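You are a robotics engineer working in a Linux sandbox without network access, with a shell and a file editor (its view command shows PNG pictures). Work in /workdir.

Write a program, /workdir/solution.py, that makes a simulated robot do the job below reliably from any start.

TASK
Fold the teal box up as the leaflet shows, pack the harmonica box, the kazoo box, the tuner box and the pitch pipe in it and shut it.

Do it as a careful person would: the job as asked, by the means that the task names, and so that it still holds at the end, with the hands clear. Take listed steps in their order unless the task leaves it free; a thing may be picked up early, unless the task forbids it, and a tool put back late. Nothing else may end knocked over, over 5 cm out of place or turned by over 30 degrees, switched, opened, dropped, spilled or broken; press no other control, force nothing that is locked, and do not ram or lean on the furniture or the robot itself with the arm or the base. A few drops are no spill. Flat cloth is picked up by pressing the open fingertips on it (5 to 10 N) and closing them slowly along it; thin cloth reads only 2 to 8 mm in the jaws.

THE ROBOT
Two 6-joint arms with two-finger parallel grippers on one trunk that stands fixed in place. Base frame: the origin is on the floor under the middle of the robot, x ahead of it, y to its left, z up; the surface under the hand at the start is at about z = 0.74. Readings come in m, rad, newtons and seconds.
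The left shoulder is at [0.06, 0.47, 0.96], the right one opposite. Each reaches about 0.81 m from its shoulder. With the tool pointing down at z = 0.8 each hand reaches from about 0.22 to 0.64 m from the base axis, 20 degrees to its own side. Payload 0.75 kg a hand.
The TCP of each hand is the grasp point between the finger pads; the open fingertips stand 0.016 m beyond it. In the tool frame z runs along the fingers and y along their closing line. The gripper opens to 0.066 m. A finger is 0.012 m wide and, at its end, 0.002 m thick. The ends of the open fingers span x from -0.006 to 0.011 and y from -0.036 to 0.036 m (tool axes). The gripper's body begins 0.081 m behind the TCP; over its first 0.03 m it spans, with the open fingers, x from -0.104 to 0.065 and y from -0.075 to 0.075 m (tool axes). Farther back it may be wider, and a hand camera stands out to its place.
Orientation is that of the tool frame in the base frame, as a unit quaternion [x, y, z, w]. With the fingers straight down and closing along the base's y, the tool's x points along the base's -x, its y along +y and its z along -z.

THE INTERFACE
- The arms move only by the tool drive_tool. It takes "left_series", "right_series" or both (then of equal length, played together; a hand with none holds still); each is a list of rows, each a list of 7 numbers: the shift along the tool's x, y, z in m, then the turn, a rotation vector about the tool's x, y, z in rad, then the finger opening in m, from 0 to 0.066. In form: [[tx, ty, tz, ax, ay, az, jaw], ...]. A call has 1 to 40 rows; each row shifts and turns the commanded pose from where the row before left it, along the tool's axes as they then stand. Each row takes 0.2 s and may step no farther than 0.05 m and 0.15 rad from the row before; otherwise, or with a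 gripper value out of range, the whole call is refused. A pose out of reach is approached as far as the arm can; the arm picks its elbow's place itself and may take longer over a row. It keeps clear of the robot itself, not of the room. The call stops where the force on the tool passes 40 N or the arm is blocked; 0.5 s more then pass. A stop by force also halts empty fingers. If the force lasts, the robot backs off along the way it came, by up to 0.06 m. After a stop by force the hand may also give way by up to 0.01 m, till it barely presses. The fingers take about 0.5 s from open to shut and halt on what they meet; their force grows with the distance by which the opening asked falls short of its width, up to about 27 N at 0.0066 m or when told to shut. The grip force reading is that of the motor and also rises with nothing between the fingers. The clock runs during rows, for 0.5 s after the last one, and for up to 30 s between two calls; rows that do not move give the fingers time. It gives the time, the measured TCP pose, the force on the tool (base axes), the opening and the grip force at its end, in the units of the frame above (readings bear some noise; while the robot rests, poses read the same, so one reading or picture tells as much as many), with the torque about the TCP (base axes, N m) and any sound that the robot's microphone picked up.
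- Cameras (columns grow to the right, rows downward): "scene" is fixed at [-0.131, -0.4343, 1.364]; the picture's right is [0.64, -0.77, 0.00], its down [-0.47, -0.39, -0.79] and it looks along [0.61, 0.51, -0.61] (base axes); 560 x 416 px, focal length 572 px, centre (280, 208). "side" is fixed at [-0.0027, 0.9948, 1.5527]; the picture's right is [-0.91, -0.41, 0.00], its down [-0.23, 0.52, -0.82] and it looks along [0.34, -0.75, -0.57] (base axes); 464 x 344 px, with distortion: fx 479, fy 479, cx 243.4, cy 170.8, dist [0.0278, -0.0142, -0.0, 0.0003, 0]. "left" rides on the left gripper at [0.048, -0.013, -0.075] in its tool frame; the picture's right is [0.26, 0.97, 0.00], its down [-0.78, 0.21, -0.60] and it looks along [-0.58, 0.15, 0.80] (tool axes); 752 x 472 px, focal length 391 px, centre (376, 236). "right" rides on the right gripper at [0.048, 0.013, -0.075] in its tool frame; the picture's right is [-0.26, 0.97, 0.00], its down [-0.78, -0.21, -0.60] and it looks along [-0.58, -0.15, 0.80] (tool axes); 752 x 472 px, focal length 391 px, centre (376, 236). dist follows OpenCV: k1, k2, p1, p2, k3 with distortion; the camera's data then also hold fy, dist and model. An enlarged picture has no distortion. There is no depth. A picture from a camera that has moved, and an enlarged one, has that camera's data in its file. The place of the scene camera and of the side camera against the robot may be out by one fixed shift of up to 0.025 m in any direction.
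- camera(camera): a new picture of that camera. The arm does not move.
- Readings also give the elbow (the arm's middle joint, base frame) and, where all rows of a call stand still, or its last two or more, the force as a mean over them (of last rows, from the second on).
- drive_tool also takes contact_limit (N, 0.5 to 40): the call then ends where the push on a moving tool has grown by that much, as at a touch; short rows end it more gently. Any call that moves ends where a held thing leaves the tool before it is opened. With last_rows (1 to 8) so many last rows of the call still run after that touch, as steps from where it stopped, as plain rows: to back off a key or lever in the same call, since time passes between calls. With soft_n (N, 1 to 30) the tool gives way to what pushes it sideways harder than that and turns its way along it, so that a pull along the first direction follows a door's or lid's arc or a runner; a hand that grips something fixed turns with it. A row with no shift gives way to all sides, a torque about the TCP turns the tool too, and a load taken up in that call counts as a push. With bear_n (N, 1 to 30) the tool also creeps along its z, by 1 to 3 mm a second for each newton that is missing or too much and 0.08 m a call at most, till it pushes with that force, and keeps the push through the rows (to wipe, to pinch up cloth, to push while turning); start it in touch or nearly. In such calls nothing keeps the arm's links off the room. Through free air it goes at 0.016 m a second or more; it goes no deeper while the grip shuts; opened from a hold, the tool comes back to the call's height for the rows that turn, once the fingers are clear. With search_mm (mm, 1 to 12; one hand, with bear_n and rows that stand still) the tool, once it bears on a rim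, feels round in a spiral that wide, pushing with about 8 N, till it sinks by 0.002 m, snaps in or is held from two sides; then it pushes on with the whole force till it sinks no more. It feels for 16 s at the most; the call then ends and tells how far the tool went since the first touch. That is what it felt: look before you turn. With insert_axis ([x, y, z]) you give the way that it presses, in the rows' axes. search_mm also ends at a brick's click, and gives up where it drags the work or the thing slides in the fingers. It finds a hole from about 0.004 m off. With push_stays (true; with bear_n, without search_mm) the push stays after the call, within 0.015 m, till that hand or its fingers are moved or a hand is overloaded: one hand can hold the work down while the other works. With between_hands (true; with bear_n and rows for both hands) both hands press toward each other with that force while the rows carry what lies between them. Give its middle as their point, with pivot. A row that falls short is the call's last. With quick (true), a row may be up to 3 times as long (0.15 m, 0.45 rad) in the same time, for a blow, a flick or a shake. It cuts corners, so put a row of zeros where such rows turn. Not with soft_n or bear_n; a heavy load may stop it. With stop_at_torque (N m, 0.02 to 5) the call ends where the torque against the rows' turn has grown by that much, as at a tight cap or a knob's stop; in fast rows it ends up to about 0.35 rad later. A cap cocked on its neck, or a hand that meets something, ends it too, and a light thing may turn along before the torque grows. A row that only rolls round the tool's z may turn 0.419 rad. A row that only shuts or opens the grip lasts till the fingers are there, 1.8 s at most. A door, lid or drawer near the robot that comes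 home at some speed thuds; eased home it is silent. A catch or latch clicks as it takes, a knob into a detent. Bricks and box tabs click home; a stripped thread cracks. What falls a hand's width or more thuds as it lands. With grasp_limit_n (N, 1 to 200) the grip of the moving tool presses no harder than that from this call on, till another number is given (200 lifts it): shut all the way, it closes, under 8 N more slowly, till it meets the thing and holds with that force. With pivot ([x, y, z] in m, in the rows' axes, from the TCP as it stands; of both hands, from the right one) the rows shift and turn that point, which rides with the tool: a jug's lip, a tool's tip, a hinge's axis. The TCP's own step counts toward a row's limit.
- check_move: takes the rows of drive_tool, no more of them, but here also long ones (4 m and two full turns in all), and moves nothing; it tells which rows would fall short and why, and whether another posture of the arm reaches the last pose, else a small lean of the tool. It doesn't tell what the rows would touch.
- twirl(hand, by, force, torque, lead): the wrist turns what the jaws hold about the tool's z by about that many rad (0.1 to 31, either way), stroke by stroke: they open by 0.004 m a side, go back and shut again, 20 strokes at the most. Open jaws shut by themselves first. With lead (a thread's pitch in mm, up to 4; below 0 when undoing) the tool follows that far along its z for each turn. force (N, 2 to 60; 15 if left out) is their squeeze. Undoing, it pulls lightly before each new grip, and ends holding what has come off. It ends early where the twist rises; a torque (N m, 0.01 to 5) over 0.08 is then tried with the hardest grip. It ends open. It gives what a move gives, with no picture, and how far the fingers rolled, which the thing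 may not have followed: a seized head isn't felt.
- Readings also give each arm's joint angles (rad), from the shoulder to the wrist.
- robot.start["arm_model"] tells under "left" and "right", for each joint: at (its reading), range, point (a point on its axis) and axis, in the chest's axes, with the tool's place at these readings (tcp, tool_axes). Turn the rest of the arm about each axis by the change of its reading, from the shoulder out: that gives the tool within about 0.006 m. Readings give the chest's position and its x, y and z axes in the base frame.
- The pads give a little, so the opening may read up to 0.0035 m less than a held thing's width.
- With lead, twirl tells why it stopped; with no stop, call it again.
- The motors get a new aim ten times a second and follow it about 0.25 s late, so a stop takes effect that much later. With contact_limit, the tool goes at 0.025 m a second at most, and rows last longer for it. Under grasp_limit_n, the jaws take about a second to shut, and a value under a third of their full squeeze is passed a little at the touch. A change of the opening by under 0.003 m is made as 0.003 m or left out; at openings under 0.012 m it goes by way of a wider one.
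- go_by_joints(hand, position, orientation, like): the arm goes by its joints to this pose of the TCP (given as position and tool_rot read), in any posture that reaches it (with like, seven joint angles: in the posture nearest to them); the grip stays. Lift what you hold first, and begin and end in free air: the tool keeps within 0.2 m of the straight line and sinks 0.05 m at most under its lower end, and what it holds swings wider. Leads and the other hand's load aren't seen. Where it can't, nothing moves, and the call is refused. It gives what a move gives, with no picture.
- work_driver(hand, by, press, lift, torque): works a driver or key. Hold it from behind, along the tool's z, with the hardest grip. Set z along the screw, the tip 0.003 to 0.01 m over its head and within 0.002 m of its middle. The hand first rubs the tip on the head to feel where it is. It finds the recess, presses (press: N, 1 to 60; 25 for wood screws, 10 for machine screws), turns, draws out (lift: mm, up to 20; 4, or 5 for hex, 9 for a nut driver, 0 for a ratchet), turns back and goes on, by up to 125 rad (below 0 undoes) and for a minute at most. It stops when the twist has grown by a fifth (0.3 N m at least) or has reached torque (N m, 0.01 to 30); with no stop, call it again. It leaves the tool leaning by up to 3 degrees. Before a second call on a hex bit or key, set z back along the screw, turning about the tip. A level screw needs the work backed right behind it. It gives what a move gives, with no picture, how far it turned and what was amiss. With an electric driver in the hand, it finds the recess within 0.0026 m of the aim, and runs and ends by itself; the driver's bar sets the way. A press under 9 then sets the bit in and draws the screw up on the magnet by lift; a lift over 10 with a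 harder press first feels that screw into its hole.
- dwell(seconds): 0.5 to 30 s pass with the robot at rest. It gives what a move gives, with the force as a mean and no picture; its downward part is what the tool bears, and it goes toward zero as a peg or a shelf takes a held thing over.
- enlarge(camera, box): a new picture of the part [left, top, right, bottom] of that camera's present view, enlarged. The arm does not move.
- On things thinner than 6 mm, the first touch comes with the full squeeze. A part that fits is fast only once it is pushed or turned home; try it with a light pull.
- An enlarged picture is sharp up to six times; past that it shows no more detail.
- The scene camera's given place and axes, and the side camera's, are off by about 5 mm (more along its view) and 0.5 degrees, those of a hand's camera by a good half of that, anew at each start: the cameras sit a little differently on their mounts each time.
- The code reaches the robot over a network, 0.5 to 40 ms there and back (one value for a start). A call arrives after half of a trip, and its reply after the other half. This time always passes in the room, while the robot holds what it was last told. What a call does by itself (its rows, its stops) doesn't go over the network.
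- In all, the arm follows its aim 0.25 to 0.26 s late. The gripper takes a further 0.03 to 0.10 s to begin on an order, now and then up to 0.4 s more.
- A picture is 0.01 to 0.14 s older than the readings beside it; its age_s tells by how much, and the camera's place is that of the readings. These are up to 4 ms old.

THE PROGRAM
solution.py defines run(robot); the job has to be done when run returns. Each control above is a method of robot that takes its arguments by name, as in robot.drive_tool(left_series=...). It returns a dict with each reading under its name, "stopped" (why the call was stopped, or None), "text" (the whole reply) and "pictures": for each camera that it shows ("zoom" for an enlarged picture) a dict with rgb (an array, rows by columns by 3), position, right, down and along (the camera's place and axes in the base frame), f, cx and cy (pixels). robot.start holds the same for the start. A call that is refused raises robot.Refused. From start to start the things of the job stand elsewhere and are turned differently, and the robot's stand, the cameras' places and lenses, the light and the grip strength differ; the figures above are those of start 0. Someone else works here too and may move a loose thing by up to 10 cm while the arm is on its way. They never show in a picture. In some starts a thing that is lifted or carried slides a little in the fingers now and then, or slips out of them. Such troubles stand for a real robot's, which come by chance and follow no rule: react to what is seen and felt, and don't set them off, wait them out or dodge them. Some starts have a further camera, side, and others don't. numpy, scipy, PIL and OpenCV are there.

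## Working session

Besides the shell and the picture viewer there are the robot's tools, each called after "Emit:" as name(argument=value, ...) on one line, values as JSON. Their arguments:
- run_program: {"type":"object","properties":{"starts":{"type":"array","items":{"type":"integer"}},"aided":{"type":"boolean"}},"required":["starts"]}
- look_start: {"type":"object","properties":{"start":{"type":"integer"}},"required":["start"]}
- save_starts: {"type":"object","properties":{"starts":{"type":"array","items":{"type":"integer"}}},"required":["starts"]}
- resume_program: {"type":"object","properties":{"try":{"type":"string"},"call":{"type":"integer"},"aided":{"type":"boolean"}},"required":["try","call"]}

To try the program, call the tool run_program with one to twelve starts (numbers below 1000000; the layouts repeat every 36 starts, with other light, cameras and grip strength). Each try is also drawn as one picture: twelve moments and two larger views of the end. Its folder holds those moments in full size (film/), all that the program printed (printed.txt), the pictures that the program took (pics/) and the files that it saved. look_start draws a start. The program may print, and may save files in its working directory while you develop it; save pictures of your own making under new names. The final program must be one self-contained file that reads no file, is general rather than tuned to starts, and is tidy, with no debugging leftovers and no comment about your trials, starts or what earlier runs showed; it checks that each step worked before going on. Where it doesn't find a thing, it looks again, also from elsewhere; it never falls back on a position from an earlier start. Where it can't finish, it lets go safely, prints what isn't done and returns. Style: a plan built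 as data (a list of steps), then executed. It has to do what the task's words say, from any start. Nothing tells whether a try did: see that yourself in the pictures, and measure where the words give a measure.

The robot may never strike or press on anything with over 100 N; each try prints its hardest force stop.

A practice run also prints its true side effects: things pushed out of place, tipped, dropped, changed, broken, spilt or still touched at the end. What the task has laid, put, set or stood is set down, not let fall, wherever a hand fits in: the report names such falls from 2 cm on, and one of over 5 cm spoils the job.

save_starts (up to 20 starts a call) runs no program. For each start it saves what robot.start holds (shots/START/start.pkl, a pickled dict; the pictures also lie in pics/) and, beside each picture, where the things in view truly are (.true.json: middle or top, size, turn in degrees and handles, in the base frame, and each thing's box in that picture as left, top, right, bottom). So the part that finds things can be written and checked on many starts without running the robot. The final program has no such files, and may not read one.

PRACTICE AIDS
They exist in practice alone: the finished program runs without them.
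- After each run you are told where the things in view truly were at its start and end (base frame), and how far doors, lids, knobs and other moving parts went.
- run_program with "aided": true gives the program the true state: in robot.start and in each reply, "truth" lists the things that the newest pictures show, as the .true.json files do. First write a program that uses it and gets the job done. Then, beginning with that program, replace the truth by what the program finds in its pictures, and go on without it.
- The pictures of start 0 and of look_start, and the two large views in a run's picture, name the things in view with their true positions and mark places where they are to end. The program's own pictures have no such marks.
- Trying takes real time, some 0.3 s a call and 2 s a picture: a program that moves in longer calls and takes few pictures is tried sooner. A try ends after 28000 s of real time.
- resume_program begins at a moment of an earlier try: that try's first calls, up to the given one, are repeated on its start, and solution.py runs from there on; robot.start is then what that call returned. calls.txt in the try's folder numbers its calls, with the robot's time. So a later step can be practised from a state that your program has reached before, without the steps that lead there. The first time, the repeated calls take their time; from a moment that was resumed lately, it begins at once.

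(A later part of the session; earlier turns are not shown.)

```bash
cd /workdir && wc -l *.py
```

```text
    18 an1.py
    22 an2.py
    54 an3.py
    15 an4.py
    23 an5.py
   263 core.py
    94 dev.py
    25 eartab.py
     1 exp.py
    23 exp_side.py
    29 fake.py
  1116 job.py
   910 job_047.py
    13 lay.py
   114 lib0.py
   214 lsim.py
    13 mont.py
   133 old_prim_sweep.py
    23 outl.py
   399 prim.py
   399 prim_043.py
    28 reach.py
    32 rect.py
   344 see.py
  1818 solution.py
    21 t1.py
    28 t2.py
    18 t3.py
    32 top.py
    49 vis0.py
  6271 total
```

```bash
cd /workdir && cat job.py | head -520
```

```text
PARK = {'left': ([0.30, 0.42, 1.0], DOWN, OPEN), 'right': ([0.31, -0.28, 0.95], DOWN, 0.0)}
SIDE = {-1: 'left ', 1: 'right '}
STILL = (None, None, None, np.zeros(3))


class Failed(Exception):
    pass


def sin(deg):
    return np.sin(np.radians(deg))


def cos(deg):
    return np.cos(np.radians(deg))


def atan2(y, x):
    return np.degrees(np.arctan2(y, x))


def between(keys, n):
    keys = np.array(keys, float)
    return [k0 + u * (k1 - k0) for k0, k1 in zip(keys, keys[1:]) for u in np.arange(1, n + 1) / n]


def rest_after(angle):
    """Where a crease comes to rest that was bent to an angle."""
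    return max(0.0, 0.595 * (angle - 14.5))


def tcp(P, R, finger=0, gap=0):
    """The TCP that brings a fingertip (-1, 1, or 0 for their middle) to P."""
    return P - R @ [0.002, finger * gap / 2, 0.016]


class Frame:
    """A place on the table; coordinates in it are in mm, its yaw in degrees."""

    def __init__(self, p, yaw, z=TABLE):
        self.p, self.yaw, self.R = np.array([p[0], p[1], z]), yaw, Rz(yaw)

    def at(self, x, y, z=0):
        return self.p + self.R @ np.array([x, y, z]) / 1000

    def all(self, points):
        return self.p + np.asarray(points) @ self.R.T / 1000

    def local(self, p):
        return (p - self.p) @ self.R * 1000

    def sub(self, x, y, yaw):
        return Frame(self.at(x, y), self.yaw + yaw, self.p[2])

    def solid(self, width, length, height):
        return np.array([self.at(x * width / 2, y * length / 2, z * height) for x in (-1, 1) for y in (-1, 1) for z in (0, 1)])


class Job(Rig):
    """The robot together with what it has seen."""

    def __init__(self, robot):
        super().__init__(robot)
        self.belief = Belief()
        self.gain = {name: even_gain(picture['rgb']) for name, picture in robot.start['pictures'].items()}
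        self.first = {name: self.view_in(robot.start, name) for name in self.gain}
        self.board, self.goods, self.between_goods, self.shown_last = None, {}, None, None

    @property
    def box(self):
        x, y, yaw = self.belief.x[Belief.PLACE]
        return Frame((x, y), np.degrees(yaw))

    def angle(self, crease):
        return np.degrees(self.belief.x[Belief.index(crease)].sum())

    def expect(self, state):
        """Take creases to stand at angles, each given with its spread."""
        for crease, (angle, spread) in state.items():
            self.belief.expect(crease, np.radians(angle), np.radians(spread))

    def expect_box(self, frame, spread):
        self.belief.reset(Belief.PLACE, [*frame.p[:2], np.radians(frame.yaw)], spread * np.array([1, 1, 7]))

    def gap(self, hand):
        return 1000 * self.last[hand + '_finger_gap']

    def tip(self, hand, finger=0):
        p, R = self.arm[hand].pose()
        return p - tcp(0, R, finger, self.gap(hand) / 1000)

    def view_in(self, reply, camera):
        view = View(reply['pictures'][camera], self.gain[camera])
        if camera in HANDS:
            view.ride(np.array(reply[camera + '_position']), Rot.from_quat(reply[camera + '_tool_rot']).as_matrix(),
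                      reply[camera + '_finger_gap'])
            view.joints = np.array(reply[camera + '_joint angles'])[JOINTS]
            self.belief.place_camera(view, self.arm[camera], self.belief.x)
        return view

    def view(self, camera):
        self.note(self.robot.dwell(seconds=0.5))
        return self.view_in({**self.last, **self.note(self.robot.camera(camera=camera))}, camera)

    def fixed_views(self):
        return [self.view(camera) for camera in self.gain if camera not in HANDS]

    def stir(self, shift=0.003):
        """Allow for what a push may have done to the box and to the panels that stand free."""
        raised = np.abs(self.belief.x[Belief.ANGLES]) > 0.08
        free = [raised[hangs_on(crease)].any() for crease in CREASES]
        self.belief.loosen(Belief.PLACE, shift * np.array([1, 1, 7]))
        self.belief.loosen(Belief.ANGLES, np.where(free, 0.025, 0.003))

    def look(self, hand, *creases, view=None):
        """Fit the box to a picture of a hand's camera; tells whether it shows the box and those creases."""
        belief, arm, view = self.belief, self.arm[hand], view or self.view(hand)
        fit, least = belief.fit(view, arm, belief.x, 30), {crease: 5 * belief.unsure(crease) for crease in creases}
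        for crease in creases:
            if not fit.shows(crease, least[crease]):
                turned = np.eye(len(belief.x))[Belief.index(crease)].mean(0)
                start = fit.x if fit.good else belief.x
                others = [belief.fit(view, arm, start + np.radians(by) * turned, 15) for by in (-75, -50, -30, -14, 14, 30, 50)]
                fit = max([fit] + others, key=lambda f: f.merit)
        self.shown = view, fit  #D
        self.shown_last = view
        if fit.good:
            belief.accept(fit)
            for h in HANDS:
                self.arm[h].offset = belief.x[Belief.ARM[h]][:6]
        return fit.good and all(fit.shows(crease, least[crease]) for crease in creases)

    def tell(self, hand, spot, height, *states):
        """Take on that one of several states of the creases which a new picture bears out best."""
        self.gaze(hand, self.box.at(*spot), height)
        view, merits = self.view(hand), []
        for state in states:
            self.expect(state)
            merits.append(self.belief.fit(view, self.arm[hand], self.belief.x, 30).merit)
        log('    tell', merits)  #D
        self.expect(states[np.argmax(merits)])

    def spot_box(self, views, radius, turns):
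        """Place the box roughly by its teal area."""
        box = self.box
        shift, yaw, merit = match(views, self.belief.solids(self.belief.x), teal_score, box.at(0, 0, 3), radius,
                                  np.arange(-turns, turns + 1, 4), 0.006)
        log('spot box', shift, yaw, merit)  #D
        if merit > 0.1:
            self.expect_box(Frame(box.p + shift, box.yaw + yaw), 0.02)
        return merit > 0.1

    def can(self, hand, marks, spare=0.008):
        """Whether a hand reaches all marks with something to spare."""
        arm = self.arm[hand]
        try:
            return all(arm.slack(p - 0.2 * R[:, 2]) > spare and arm.posture(p, R) is not None for p, R, *_ in marks)
        except Unreachable:
            return False

    def heading(self, hand, P):
        d = P - self.arm[hand].shoulder
        return atan2(d[1], d[0])

    def gaze(self, hand, P, height, heading=None, tilt=0):
        """Bring the open fingertips to a height (mm) from which the camera looks at P."""
        seat, axes = self.first[hand].mount
        natural = self.heading(hand, P)
        heading = natural if heading is None else heading
        for lean in range(0, 46, 5):
            R = Rz(natural) @ Ry(-lean) @ Rz(heading - natural) @ Ry(-tilt) @ DOWN
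            along, above = R @ axes[:, 2], R @ (seat - [0, 0, 0.016])
            eye = P + along * (TABLE + height / 1000 + above[2] - P[2]) / min(along[2], -0.25)
            mark = eye - R @ seat, R, OPEN
            if self.can(hand, [mark]):
                return self.go(hand, mark)
        raise Unreachable('no place to look from')

    def go(self, hand, mark):
        if self.travel(hand, mark):
            raise Failed('the %s arm was stopped on its way' % hand)

    def inspect(self, hand, spot, *creases, height=85, heading=None):
        """Look at a spot of the box till the box and those creases are seen, from elsewhere if need be."""
        for more, aside in ((0, 0), (60, 35), (130, -35), (60, 0)):
            P = self.box.at(*spot)
            self.gaze(hand, P, height + more, aside + (self.heading(hand, P) if heading is None else self.box.yaw + heading))
            if self.look(hand, *creases):
                return
            if more > 100:
                self.spot_box([self.view(hand)] + self.fixed_views(), 0.15, 40)
        raise Failed('cannot make out the ' + (' and '.join(creases) or 'box'))

    def rise(self, hand, by=0.07):
        arm = self.arm[hand]
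        if arm.lost:
            arm.goal = arm.q.copy()
        p, R = arm.target()
        wrist = p + by * UP - 0.2 * R[:, 2]
        self.move(hand, STILL, (p + by * UP + max(0, 0.002 - arm.slack(wrist)) * unit(arm.shoulder - wrist),))

    def park(self, *hands):
        for hand in hands:
            self.go(hand, PARK[hand])


# ---- finding things ----

def find_blank(job):
    job.expect_box(Frame((0.44, 0.18), 0), 0.1)
    if not job.spot_box(job.first.values(), 0.25, 76):
        job.park('right', 'left')
        if not job.spot_box([job.view(hand) for hand in HANDS] + job.fixed_views(), 0.35, 76):
            raise Failed('no blank in view')


SURVEY = {'left': [((0, -60), 190, 0, 0), ((40, -110), 140, 50, -10), ((-40, 130), 170, 115, 0), ((-90, -60), 130, -50, -10),
                   ((-60, 100), 130, -110, 0), ((0, -120), 100, 0, 20)],
          'right': [((0, -90), 190, 0, 10), ((60, -130), 140, -55, 0), ((-60, -130), 140, 55, 0), ((0, -150), 90, 0, 25),
                    ((-60, -140), 130, 100, 0)]}


def calibrate(job, hand):
    """See the blank from several sides, which shows where it lies and where the hand truly is."""
    job.park(*(other for other in HANDS if other != hand))
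    seen = 0
    for spot, height, aside, tilt in SURVEY[hand]:
        P = job.box.at(*spot)
        try:
            job.gaze(hand, P, height, job.heading(hand, P) + aside, tilt)
        except Unreachable:
            log('unreachable view', spot)  #D
            continue
        seen += job.look(hand) or (job.spot_box([job.view(hand)], 0.15, 20) and job.look(hand))
    if seen < 3:
        raise Failed('the %s camera does not find the blank' % hand)


def find_board(job):
    def place(views, board, radius, yaws, cell):
        shift, yaw, merit = match(views, [board.solid(300, 130, 8)], board_score, board.at(0, 0, 8), radius, yaws, cell)
        log('board', shift, yaw, merit)  #D
        if merit < 0.1:
            raise Failed('no board in view')
        return Frame(board.p + shift, board.yaw + yaw)
    board = place(list(job.first.values()) + job.fixed_views(), Frame((0.46, -0.14), 0), 0.2, np.arange(-90, 90, 6), 0.006)
    views = []
    for x in (-70, 70):
        job.gaze('right', board.at(x, 0), 190, tilt=-5)
        views.append(job.view('right'))
    job.board = place(views, board, 0.06, np.arange(-14, 15, 2), 0.003)
    job.park('right')
    job.report_board()  #D


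# ---- moving the box ----

def prod(job, hand, P, z, push=0, pace=None):
    """The shut fingertips over a point, leaning as much as the reach asks."""
    far = np.linalg.norm((P - job.arm[hand].shoulder)[:2])
    R = Rz(job.heading(hand, P)) @ Ry(-np.degrees(np.arcsin(np.clip((far - 0.57) / 0.2, 0, 0.68)))) @ DOWN
    return tcp(P + UP * z / 1000, R), R, 0, -push * UP, pace


def hold(job, hand, P, push):
    job.go(hand, prod(job, hand, P, 70))
    job.move(hand, prod(job, hand, P, 11))
    job.settle(hand)
    job.move(hand, prod(job, hand, P, 4, pace=0.004), prod(job, hand, P, 4, push))


def overlap(job, points):
    """How deep (mm) points reach into the board; below 0 it is their distance from it."""
    return (np.array([150, 65]) - np.abs(job.board.local(points)[:, :2])).min(1).max()


def footprint(job):
    poses = unfold(np.zeros(3), job.belief.x[Belief.ANGLES])[0]
    return 1000 * np.vstack([piece.points[::6] @ poses[piece.panel][0].T + poses[piece.panel][1] for piece in PIECES])


def best_place(job, wish, wrists, room=(), turns=range(-15, 16, 5), spare=20):
    """The place near a wished one where the box is clear of the rest and the wrists get to their points of it."""
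    points = np.vstack([footprint(job), *room])
    now = job.box.all(points)
    near, beyond = min(0.2, now[:, 0].min()), job.board.p[1] + 0.685

    def cost(F):
        spots = F.all(points)
        tight = max(0, spare - 1000 * min(job.arm[hand].slack(F.at(*point)) for hand, point in wrists))
        outside = max(0, near - spots[:, 0].min()) + max(0, spots[:, 1].max() - beyond)
        return (1000 * np.linalg.norm(F.p - wish.p) + 2.5 * abs(F.yaw - wish.yaw) + 0.25 * tight ** 2
                + 30 * max(0, overlap(job, spots) + 10) + 2000 * outside)
    best = min((Frame(wish.p[:2] + [x, y], wish.yaw + yaw) for x in np.arange(-0.1, 0.025, 0.01)
                for y in np.arange(-0.04, 0.15, 0.005) for yaw in turns), key=cost)
    log('    place', best.p[:2], best.yaw, 'cost %.0f' % cost(best), 'slack', [int(1000 * job.arm[h].slack(best.at(*p))) for h, p in wrists])  #D
    return best


def draw_near(job):
    """Slide the blank by the least way that brings its near side within easy reach."""
    wrists = [('left', (85, 0, 180))]
    for _ in range(3):
        job.inspect('left', (0, -60), height=130)
        box = job.box
        if job.arm['left'].slack(box.at(*wrists[0][1])) > 0.016:
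            return
        goal = best_place(job, box, wrists, turns=[0], spare=42)
        hold(job, 'left', box.p, 12)
        job.move('left', *[prod(job, 'left', P, 4, 12) for P in between([box.p, goal.p + 0.006 * unit(goal.p - box.p + 1e-9)], 11)])
        job.rise('left')
        job.expect_box(goal, 0.012)
    raise Failed('the blank does not slide')


def carry(job, wish, wrists, room=()):
    """Take the box by its near side and set it at the best place near a wished one, unless it is there."""
    def on(F, r, gap, lift=0):
        fork = side_fork(job, -1, F)
        u, z = fork.face(angle, r)
        return fork.mark(0, u + 1.5, z + lift, angle - 90, gap)

    def clear(F):
        ways = [Frame(F.p + [0, y, 0], F.yaw) for y in np.arange(0, 0.04, 0.004)]
        return next((G for G in ways if overlap(job, G.all(points)) < -3), ways[-1])

    goal, points = best_place(job, Frame(wish[:2], wish[2]), wrists, room), footprint(job)
    for attempt in range(5):
        job.inspect('left', (-80, 0, 20), 'left side', height=100, heading=-90)
        box, angle = job.box, job.angle('left side')
        if np.linalg.norm(box.p - goal.p) < 0.006 + 0.002 * attempt and abs(box.yaw - goal.yaw) < 2.5 + attempt:
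            return
        job.go('left', on(box, 75, 36))
        job.move('left', on(box, 55, 36))
        job.settle('left')
        job.move('left', on(box, 24, 36))
        job.move('left', on(box, 24, 0), on(box, 24, 0), grasp_limit_n=200)
        way = [clear(Frame(k[:2], k[2])) for k in between([(*box.p[:2], box.yaw), (*goal.p[:2], goal.yaw)], 8)]
        job.move('left', *[on(F, 24, 0, 3) for F in [box] + way], on(goal, 24, 0), step=0.015)
        job.move('left', on(goal, 24, 36), on(goal, 24, 36), on(goal, 75, 36))
        job.stir()
        job.expect_box(goal, 0.008)
    raise Failed('the box does not stay where it is set')


# A wished place (x, y, yaw), the points of the box that the wrists must get to, and room that the fingers need (mm).
FOR_SIDE = (0.393, 0.195, 0), [('left', (150, 0, 250))], [(0, -190, 0)]
FOR_EARS = (0.375, 0.195, 0), [('left', (112, -112, 285))], [(0, -190, 0)]
FOR_FRONT = (0.375, 0.195, 0), [('right', (-94, -183, 205)), ('left', (62, -95, 300))], [(-62, -192, 0)]
FOR_LID = (0.43, 0.12, 0), [('right', (-16, -207, 216)), ('left', (135, 70, 300))]
FOR_PACKING = (0.36, 0.09, -20), [('right', point) for point in ((-46, -65, 204), (53, -110, 196), (-46, -98, 265), (-20, -152, 290))]


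# ---- creasing ----

TAPER = 0.079


class Fork:
    """The left hand astride a crease. The frame's x points inward, and a lean over 0 tips the wrist that way."""

    def __init__(self, job, frame, flip, length=48.5, need=1):
        self.job, self.F, self.flip, self.length, self.need = job, frame, flip, length, need

    def mark(self, finger, u, z, lean, gap, jaw=None, push=(0, 0), pace=None):
        R = self.F.R @ Ry(lean) @ Rz(-90 * self.flip) @ DOWN
        return (tcp(self.F.at(u, 0, z), R, finger * self.flip, gap / 1000), R, np.clip(gap if jaw is None else jaw, 0, 66) / 1000,
                self.F.R @ [push[0], 0, -push[1]], pace)

    def tip(self, finger):
        return self.F.local(self.job.tip('left', finger * self.flip))[[0, 2]]

    def move(self, *marks, **options):
        return self.job.move('left', *marks, **options)

    @staticmethod
    def face(angle, r):
        """A point of the panel's outer face."""
        return np.array([-r * cos(angle) - 1.5 * sin(angle), 1.5 + r * sin(angle) - 1.5 * cos(angle)])

    def span(self, u, angle, lean):
        """Opening at which the outer finger touches the panel, the inner one standing at u."""
        d = self.face(angle, np.linspace(0, self.length, 100)) - [[u], [3.5]]
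        depth, width = np.array([sin(lean), cos(lean)]) @ d, np.array([-cos(lean), sin(lean)]) @ d
        return (width - TAPER * depth)[depth >= min(0, depth[-1])].max()

    def lean_for(self, u, angle, depth):
        d = self.face(angle, self.length) - [u, 3.5]
        return atan2(d[1], -d[0]) - np.degrees(np.arcsin(min(1, depth / np.hypot(*d))))

    def stand(self, u, lean, press):
        """Set the inner finger down and press; gives the push to ask for from now on."""
        self.job.go('left', self.mark(1, u, 62, lean, 66))
        self.move(self.mark(1, u, 11, lean, 66))
        self.job.settle('left')
        self.move(self.mark(1, u, 3.5, lean, 66, pace=0.004), self.mark(1, u, 3.5, lean, 66, push=(0, press)))
        self.job.touched = self.tip(1)[1] - 3.2  #D
        self.F.p[2] += np.clip(self.tip(1)[1] - 3.2, -4, 4) / 1000
        self.move(self.mark(1, u, 3.5, lean, 66, push=(0, press)))
        return press + np.clip(press + 6 - self.job.last['left_ft_force'][2], -5, 5)

    def stroke(self, start, goal):
        """Catch the edge on the outer finger and roll about the inner one; gives the angle that should remain."""
        edge = self.face(start, self.length)
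        depth, lean0 = max(edge[1] - 3.5, -1), np.interp(start, [2, 12], [-2.3, 0])
        press = self.stand(61 + edge[0], lean0, 17 * self.need)
        u = self.tip(1)[0]
        g = self.span(u, start, lean0)
        jaws = 62.9, g - 3, g - 6.1, g - np.interp(start, [12, 30], [9.2, 6.1])
        self.move(*[self.mark(1, u, 3.5, lean0, max(jaw, g), jaw, (2, press)) for jaw in jaws],
                  grasp_limit_n=self.need * np.interp(start, [3, 12, 30], [10, 7, 6]))
        log('    touch z %.1f press %.0f F %.0f u %.1f gap %.1f of %.1f grip %.0f' % (self.job.touched, press, self.job.last['left_ft_force'][2], self.tip(1)[0] - u, self.job.gap('left'), g, self.job.last['left_grip_force']))  #D
        self.F = self.F.sub(self.tip(-1)[0] - (u - g + 0.7) if start < 25 else self.tip(1)[0] - u, 0, 0)
        u = self.tip(1)[0]
        angles = np.r_[np.arange(start, goal, 2), goal]
        leans = np.array([self.lean_for(u, a, depth) for a in angles])
        leans -= (leans[0] - lean0) * np.clip(1 - (angles - start) / 30, 0, 1)
        way = np.array([(a, lean, self.span(u, a, lean)) for a, lean in zip(angles, leans)])
        way = way[np.logical_and.accumulate((leans <= 42) & (angles <= leans + 86))]
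        cost = np.r_[0, np.cumsum(np.maximum(np.abs(np.diff(way[:, 1])) / 4, np.diff(way[:, 0]) / 6))]
        rows = zip(*[np.interp(np.linspace(0, cost[-1], int(np.ceil(cost[-1])) + 1)[1:], cost, column) for column in way.T])
        self.move(*[self.mark(1, u, 3.5, lean, g, g - np.interp(a, [30, 70, 110], [16, 8, 3]), (2, press + 0.05 * lean), 0.04)
                    for a, lean, g in rows])
        self.job.state('  fold %.0f' % way[-1, 0], 'gap %.1f of %.1f' % (self.job.gap('left'), way[-1, 2]))  #D
        rest, u = rest_after(way[-1, 0]), self.tip(1)[0]
        back = [w for w in way[::-3] if w[0] >= rest - 8]
        self.move(*[self.mark(1, u, 3.5, lean, min(66, g + 2), None, (0, np.interp(a, [rest, rest + 20], [3, 8])))
                    for a, lean, g in back], self.mark(1, u, 11, back[-1][1], min(66, back[-1][2] + 4)))
        self.move((None, None, OPEN), (self.job.arm['left'].target()[0] + 0.05 * UP,))
        return rest

    def lay(self, start, goal):
        """Take the panel by its edge, bear down on it and lay it over; gives the angle that should remain."""
        r, lean0, rest = self.length - 9, max(-10, start - 86), rest_after(goal)

        def lean(a):
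            return np.clip(a - 84, lean0, np.interp(a, [150, 170], [42, 20]))

        def on(a, push, gap=2):
            return self.mark(-1, *self.face(a, r), lean(a), gap, gap if gap > 2 else 0, push)

        def load(a):
            return np.interp(a, [75, 100, 130, 145, 165], [1, 4, 5, 6, 3]), np.interp(a, [70, 95, 125, 145], [5, 14, 15, 20])

        def ease(a):
            return 0, load(a)[1] * np.interp(a, [rest, rest + 25, goal], [0.2, 0.65, 0.8])

        self.job.go('left', self.mark(0, self.face(start, self.length)[0] + 3, self.length + 14, lean0, 36))
        self.move(self.mark(0, *(self.face(start, r) + [1.5, 0]), lean0, 30))
        self.job.settle('left')
        self.move(on(start, (0, 0)), on(start, (0, 0)), grasp_limit_n=200)
        self.move(*[on(a, load(a)) for a in np.linspace(start, 132, 14)])
        self.move(*[on(a, load(a), np.interp(a, [132, 138], [6, 15])) for a in np.linspace(132, goal, 10)])
        self.job.state('  laid %.0f' % goal)  #D
        self.move(*[on(a, ease(a), 15) for a in np.linspace(goal, 134, 5)], on(132, ease(132)), on(132, ease(132)))
        self.move(*[on(a, ease(a)) for a in np.linspace(132, rest, 12)])
        self.move(self.mark(0, *self.face(rest, r), lean(rest), 36), self.mark(0, 0, self.length + 20, 0, 36))
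        return rest


def side_fork(job, sx, box):
    return Fork(job, box.sub(96.5 * sx, 0, 90 + 90 * sx), -sx)


def crease(job, name, fork_at, stroked, wanted, farthest=125, laid=0):
    """Bend a panel, stroke by stroke and at last by laying it over, till it stays at the wanted angle."""
    before, firmer = -90, 1
    for _ in range(12):
        fork = fork_at(job.box)
        spot = job.box.local(fork.F.at(-10, 0, 15))
        job.inspect('left', spot, name, heading=fork.F.yaw - job.box.yaw - 90 * fork.flip)
        fork, angle = fork_at(job.box), job.angle(name)
        if angle >= wanted:
            return
        if angle < before + 2:
            firmer, stroked = min(firmer + 0.1, 1.45 / fork.need), stroked - 4 * (laid > 0)
        before = angle
        fork.need *= firmer
        job.expect({name: (angle + 15, 15)})
        if angle < stroked:
            rest = fork.stroke(0, 38) if angle < 3.5 else fork.stroke(angle, farthest)
        else:
            rest, laid, wanted = fork.lay(angle, laid), min(laid + 6, 172), wanted - 1.5
        job.stir()
        job.expect({name: (max(angle, rest - 5), 9)})
        if 'side' in name and rest > 70:
            job.expect({name.replace('side', ear): (-6, 7) for ear in ('front ear', 'back ear')})
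    raise Failed('the %s does not stay bent' % name)


def raise_side(job, sx):
    if sx < 0 and job.angle('left side') < 30:
        draw_near(job)
    crease(job, SIDE[sx] + 'side', lambda box: side_fork(job, sx, box), 52, 77, laid=152)


def bend_inner_wall(job):
    crease(job, 'inner wall', lambda box: Fork(job, box.sub(0, -124.6, 90), 1, 53.7), 11, 11, 88)


def fold_wing(job, sx):
    crease(job, SIDE[sx] + 'lid wing', lambda box: Fork(job, box.sub(92.5 * sx, 211, 90 + 90 * sx), -sx, 39.5, 1.25), 50, 86, laid=166)


def fold_flap(job):
    crease(job, 'lid flap', lambda box: Fork(job, box.sub(0, 267.5, -90), -1, 39.8, 1.3), 48, 48, 108)


# ---- the ears and the front ----

def swing_ear(job, sx):
    """Grip a front ear from above and swing it in, while the right hand holds the blank."""
    name, wall = SIDE[sx] + 'front ear', SIDE[sx] + 'side'

    def on(a, gap, higher=0):
        def axes(tilt, a):
            up, inward = np.array([sx * cos(tilt), 0, sin(tilt)]), np.array([-sx * sin(tilt), 0, cos(tilt)])
            return up, np.array([0, -cos(a), 0]) + sin(a) * inward
        tilt = np.interp(a, [-8, 70], [side, min(side + 3, 86)])
        up, x = axes(np.interp(a, [-8, 70], [87, tilt]), min(a, 145))
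```

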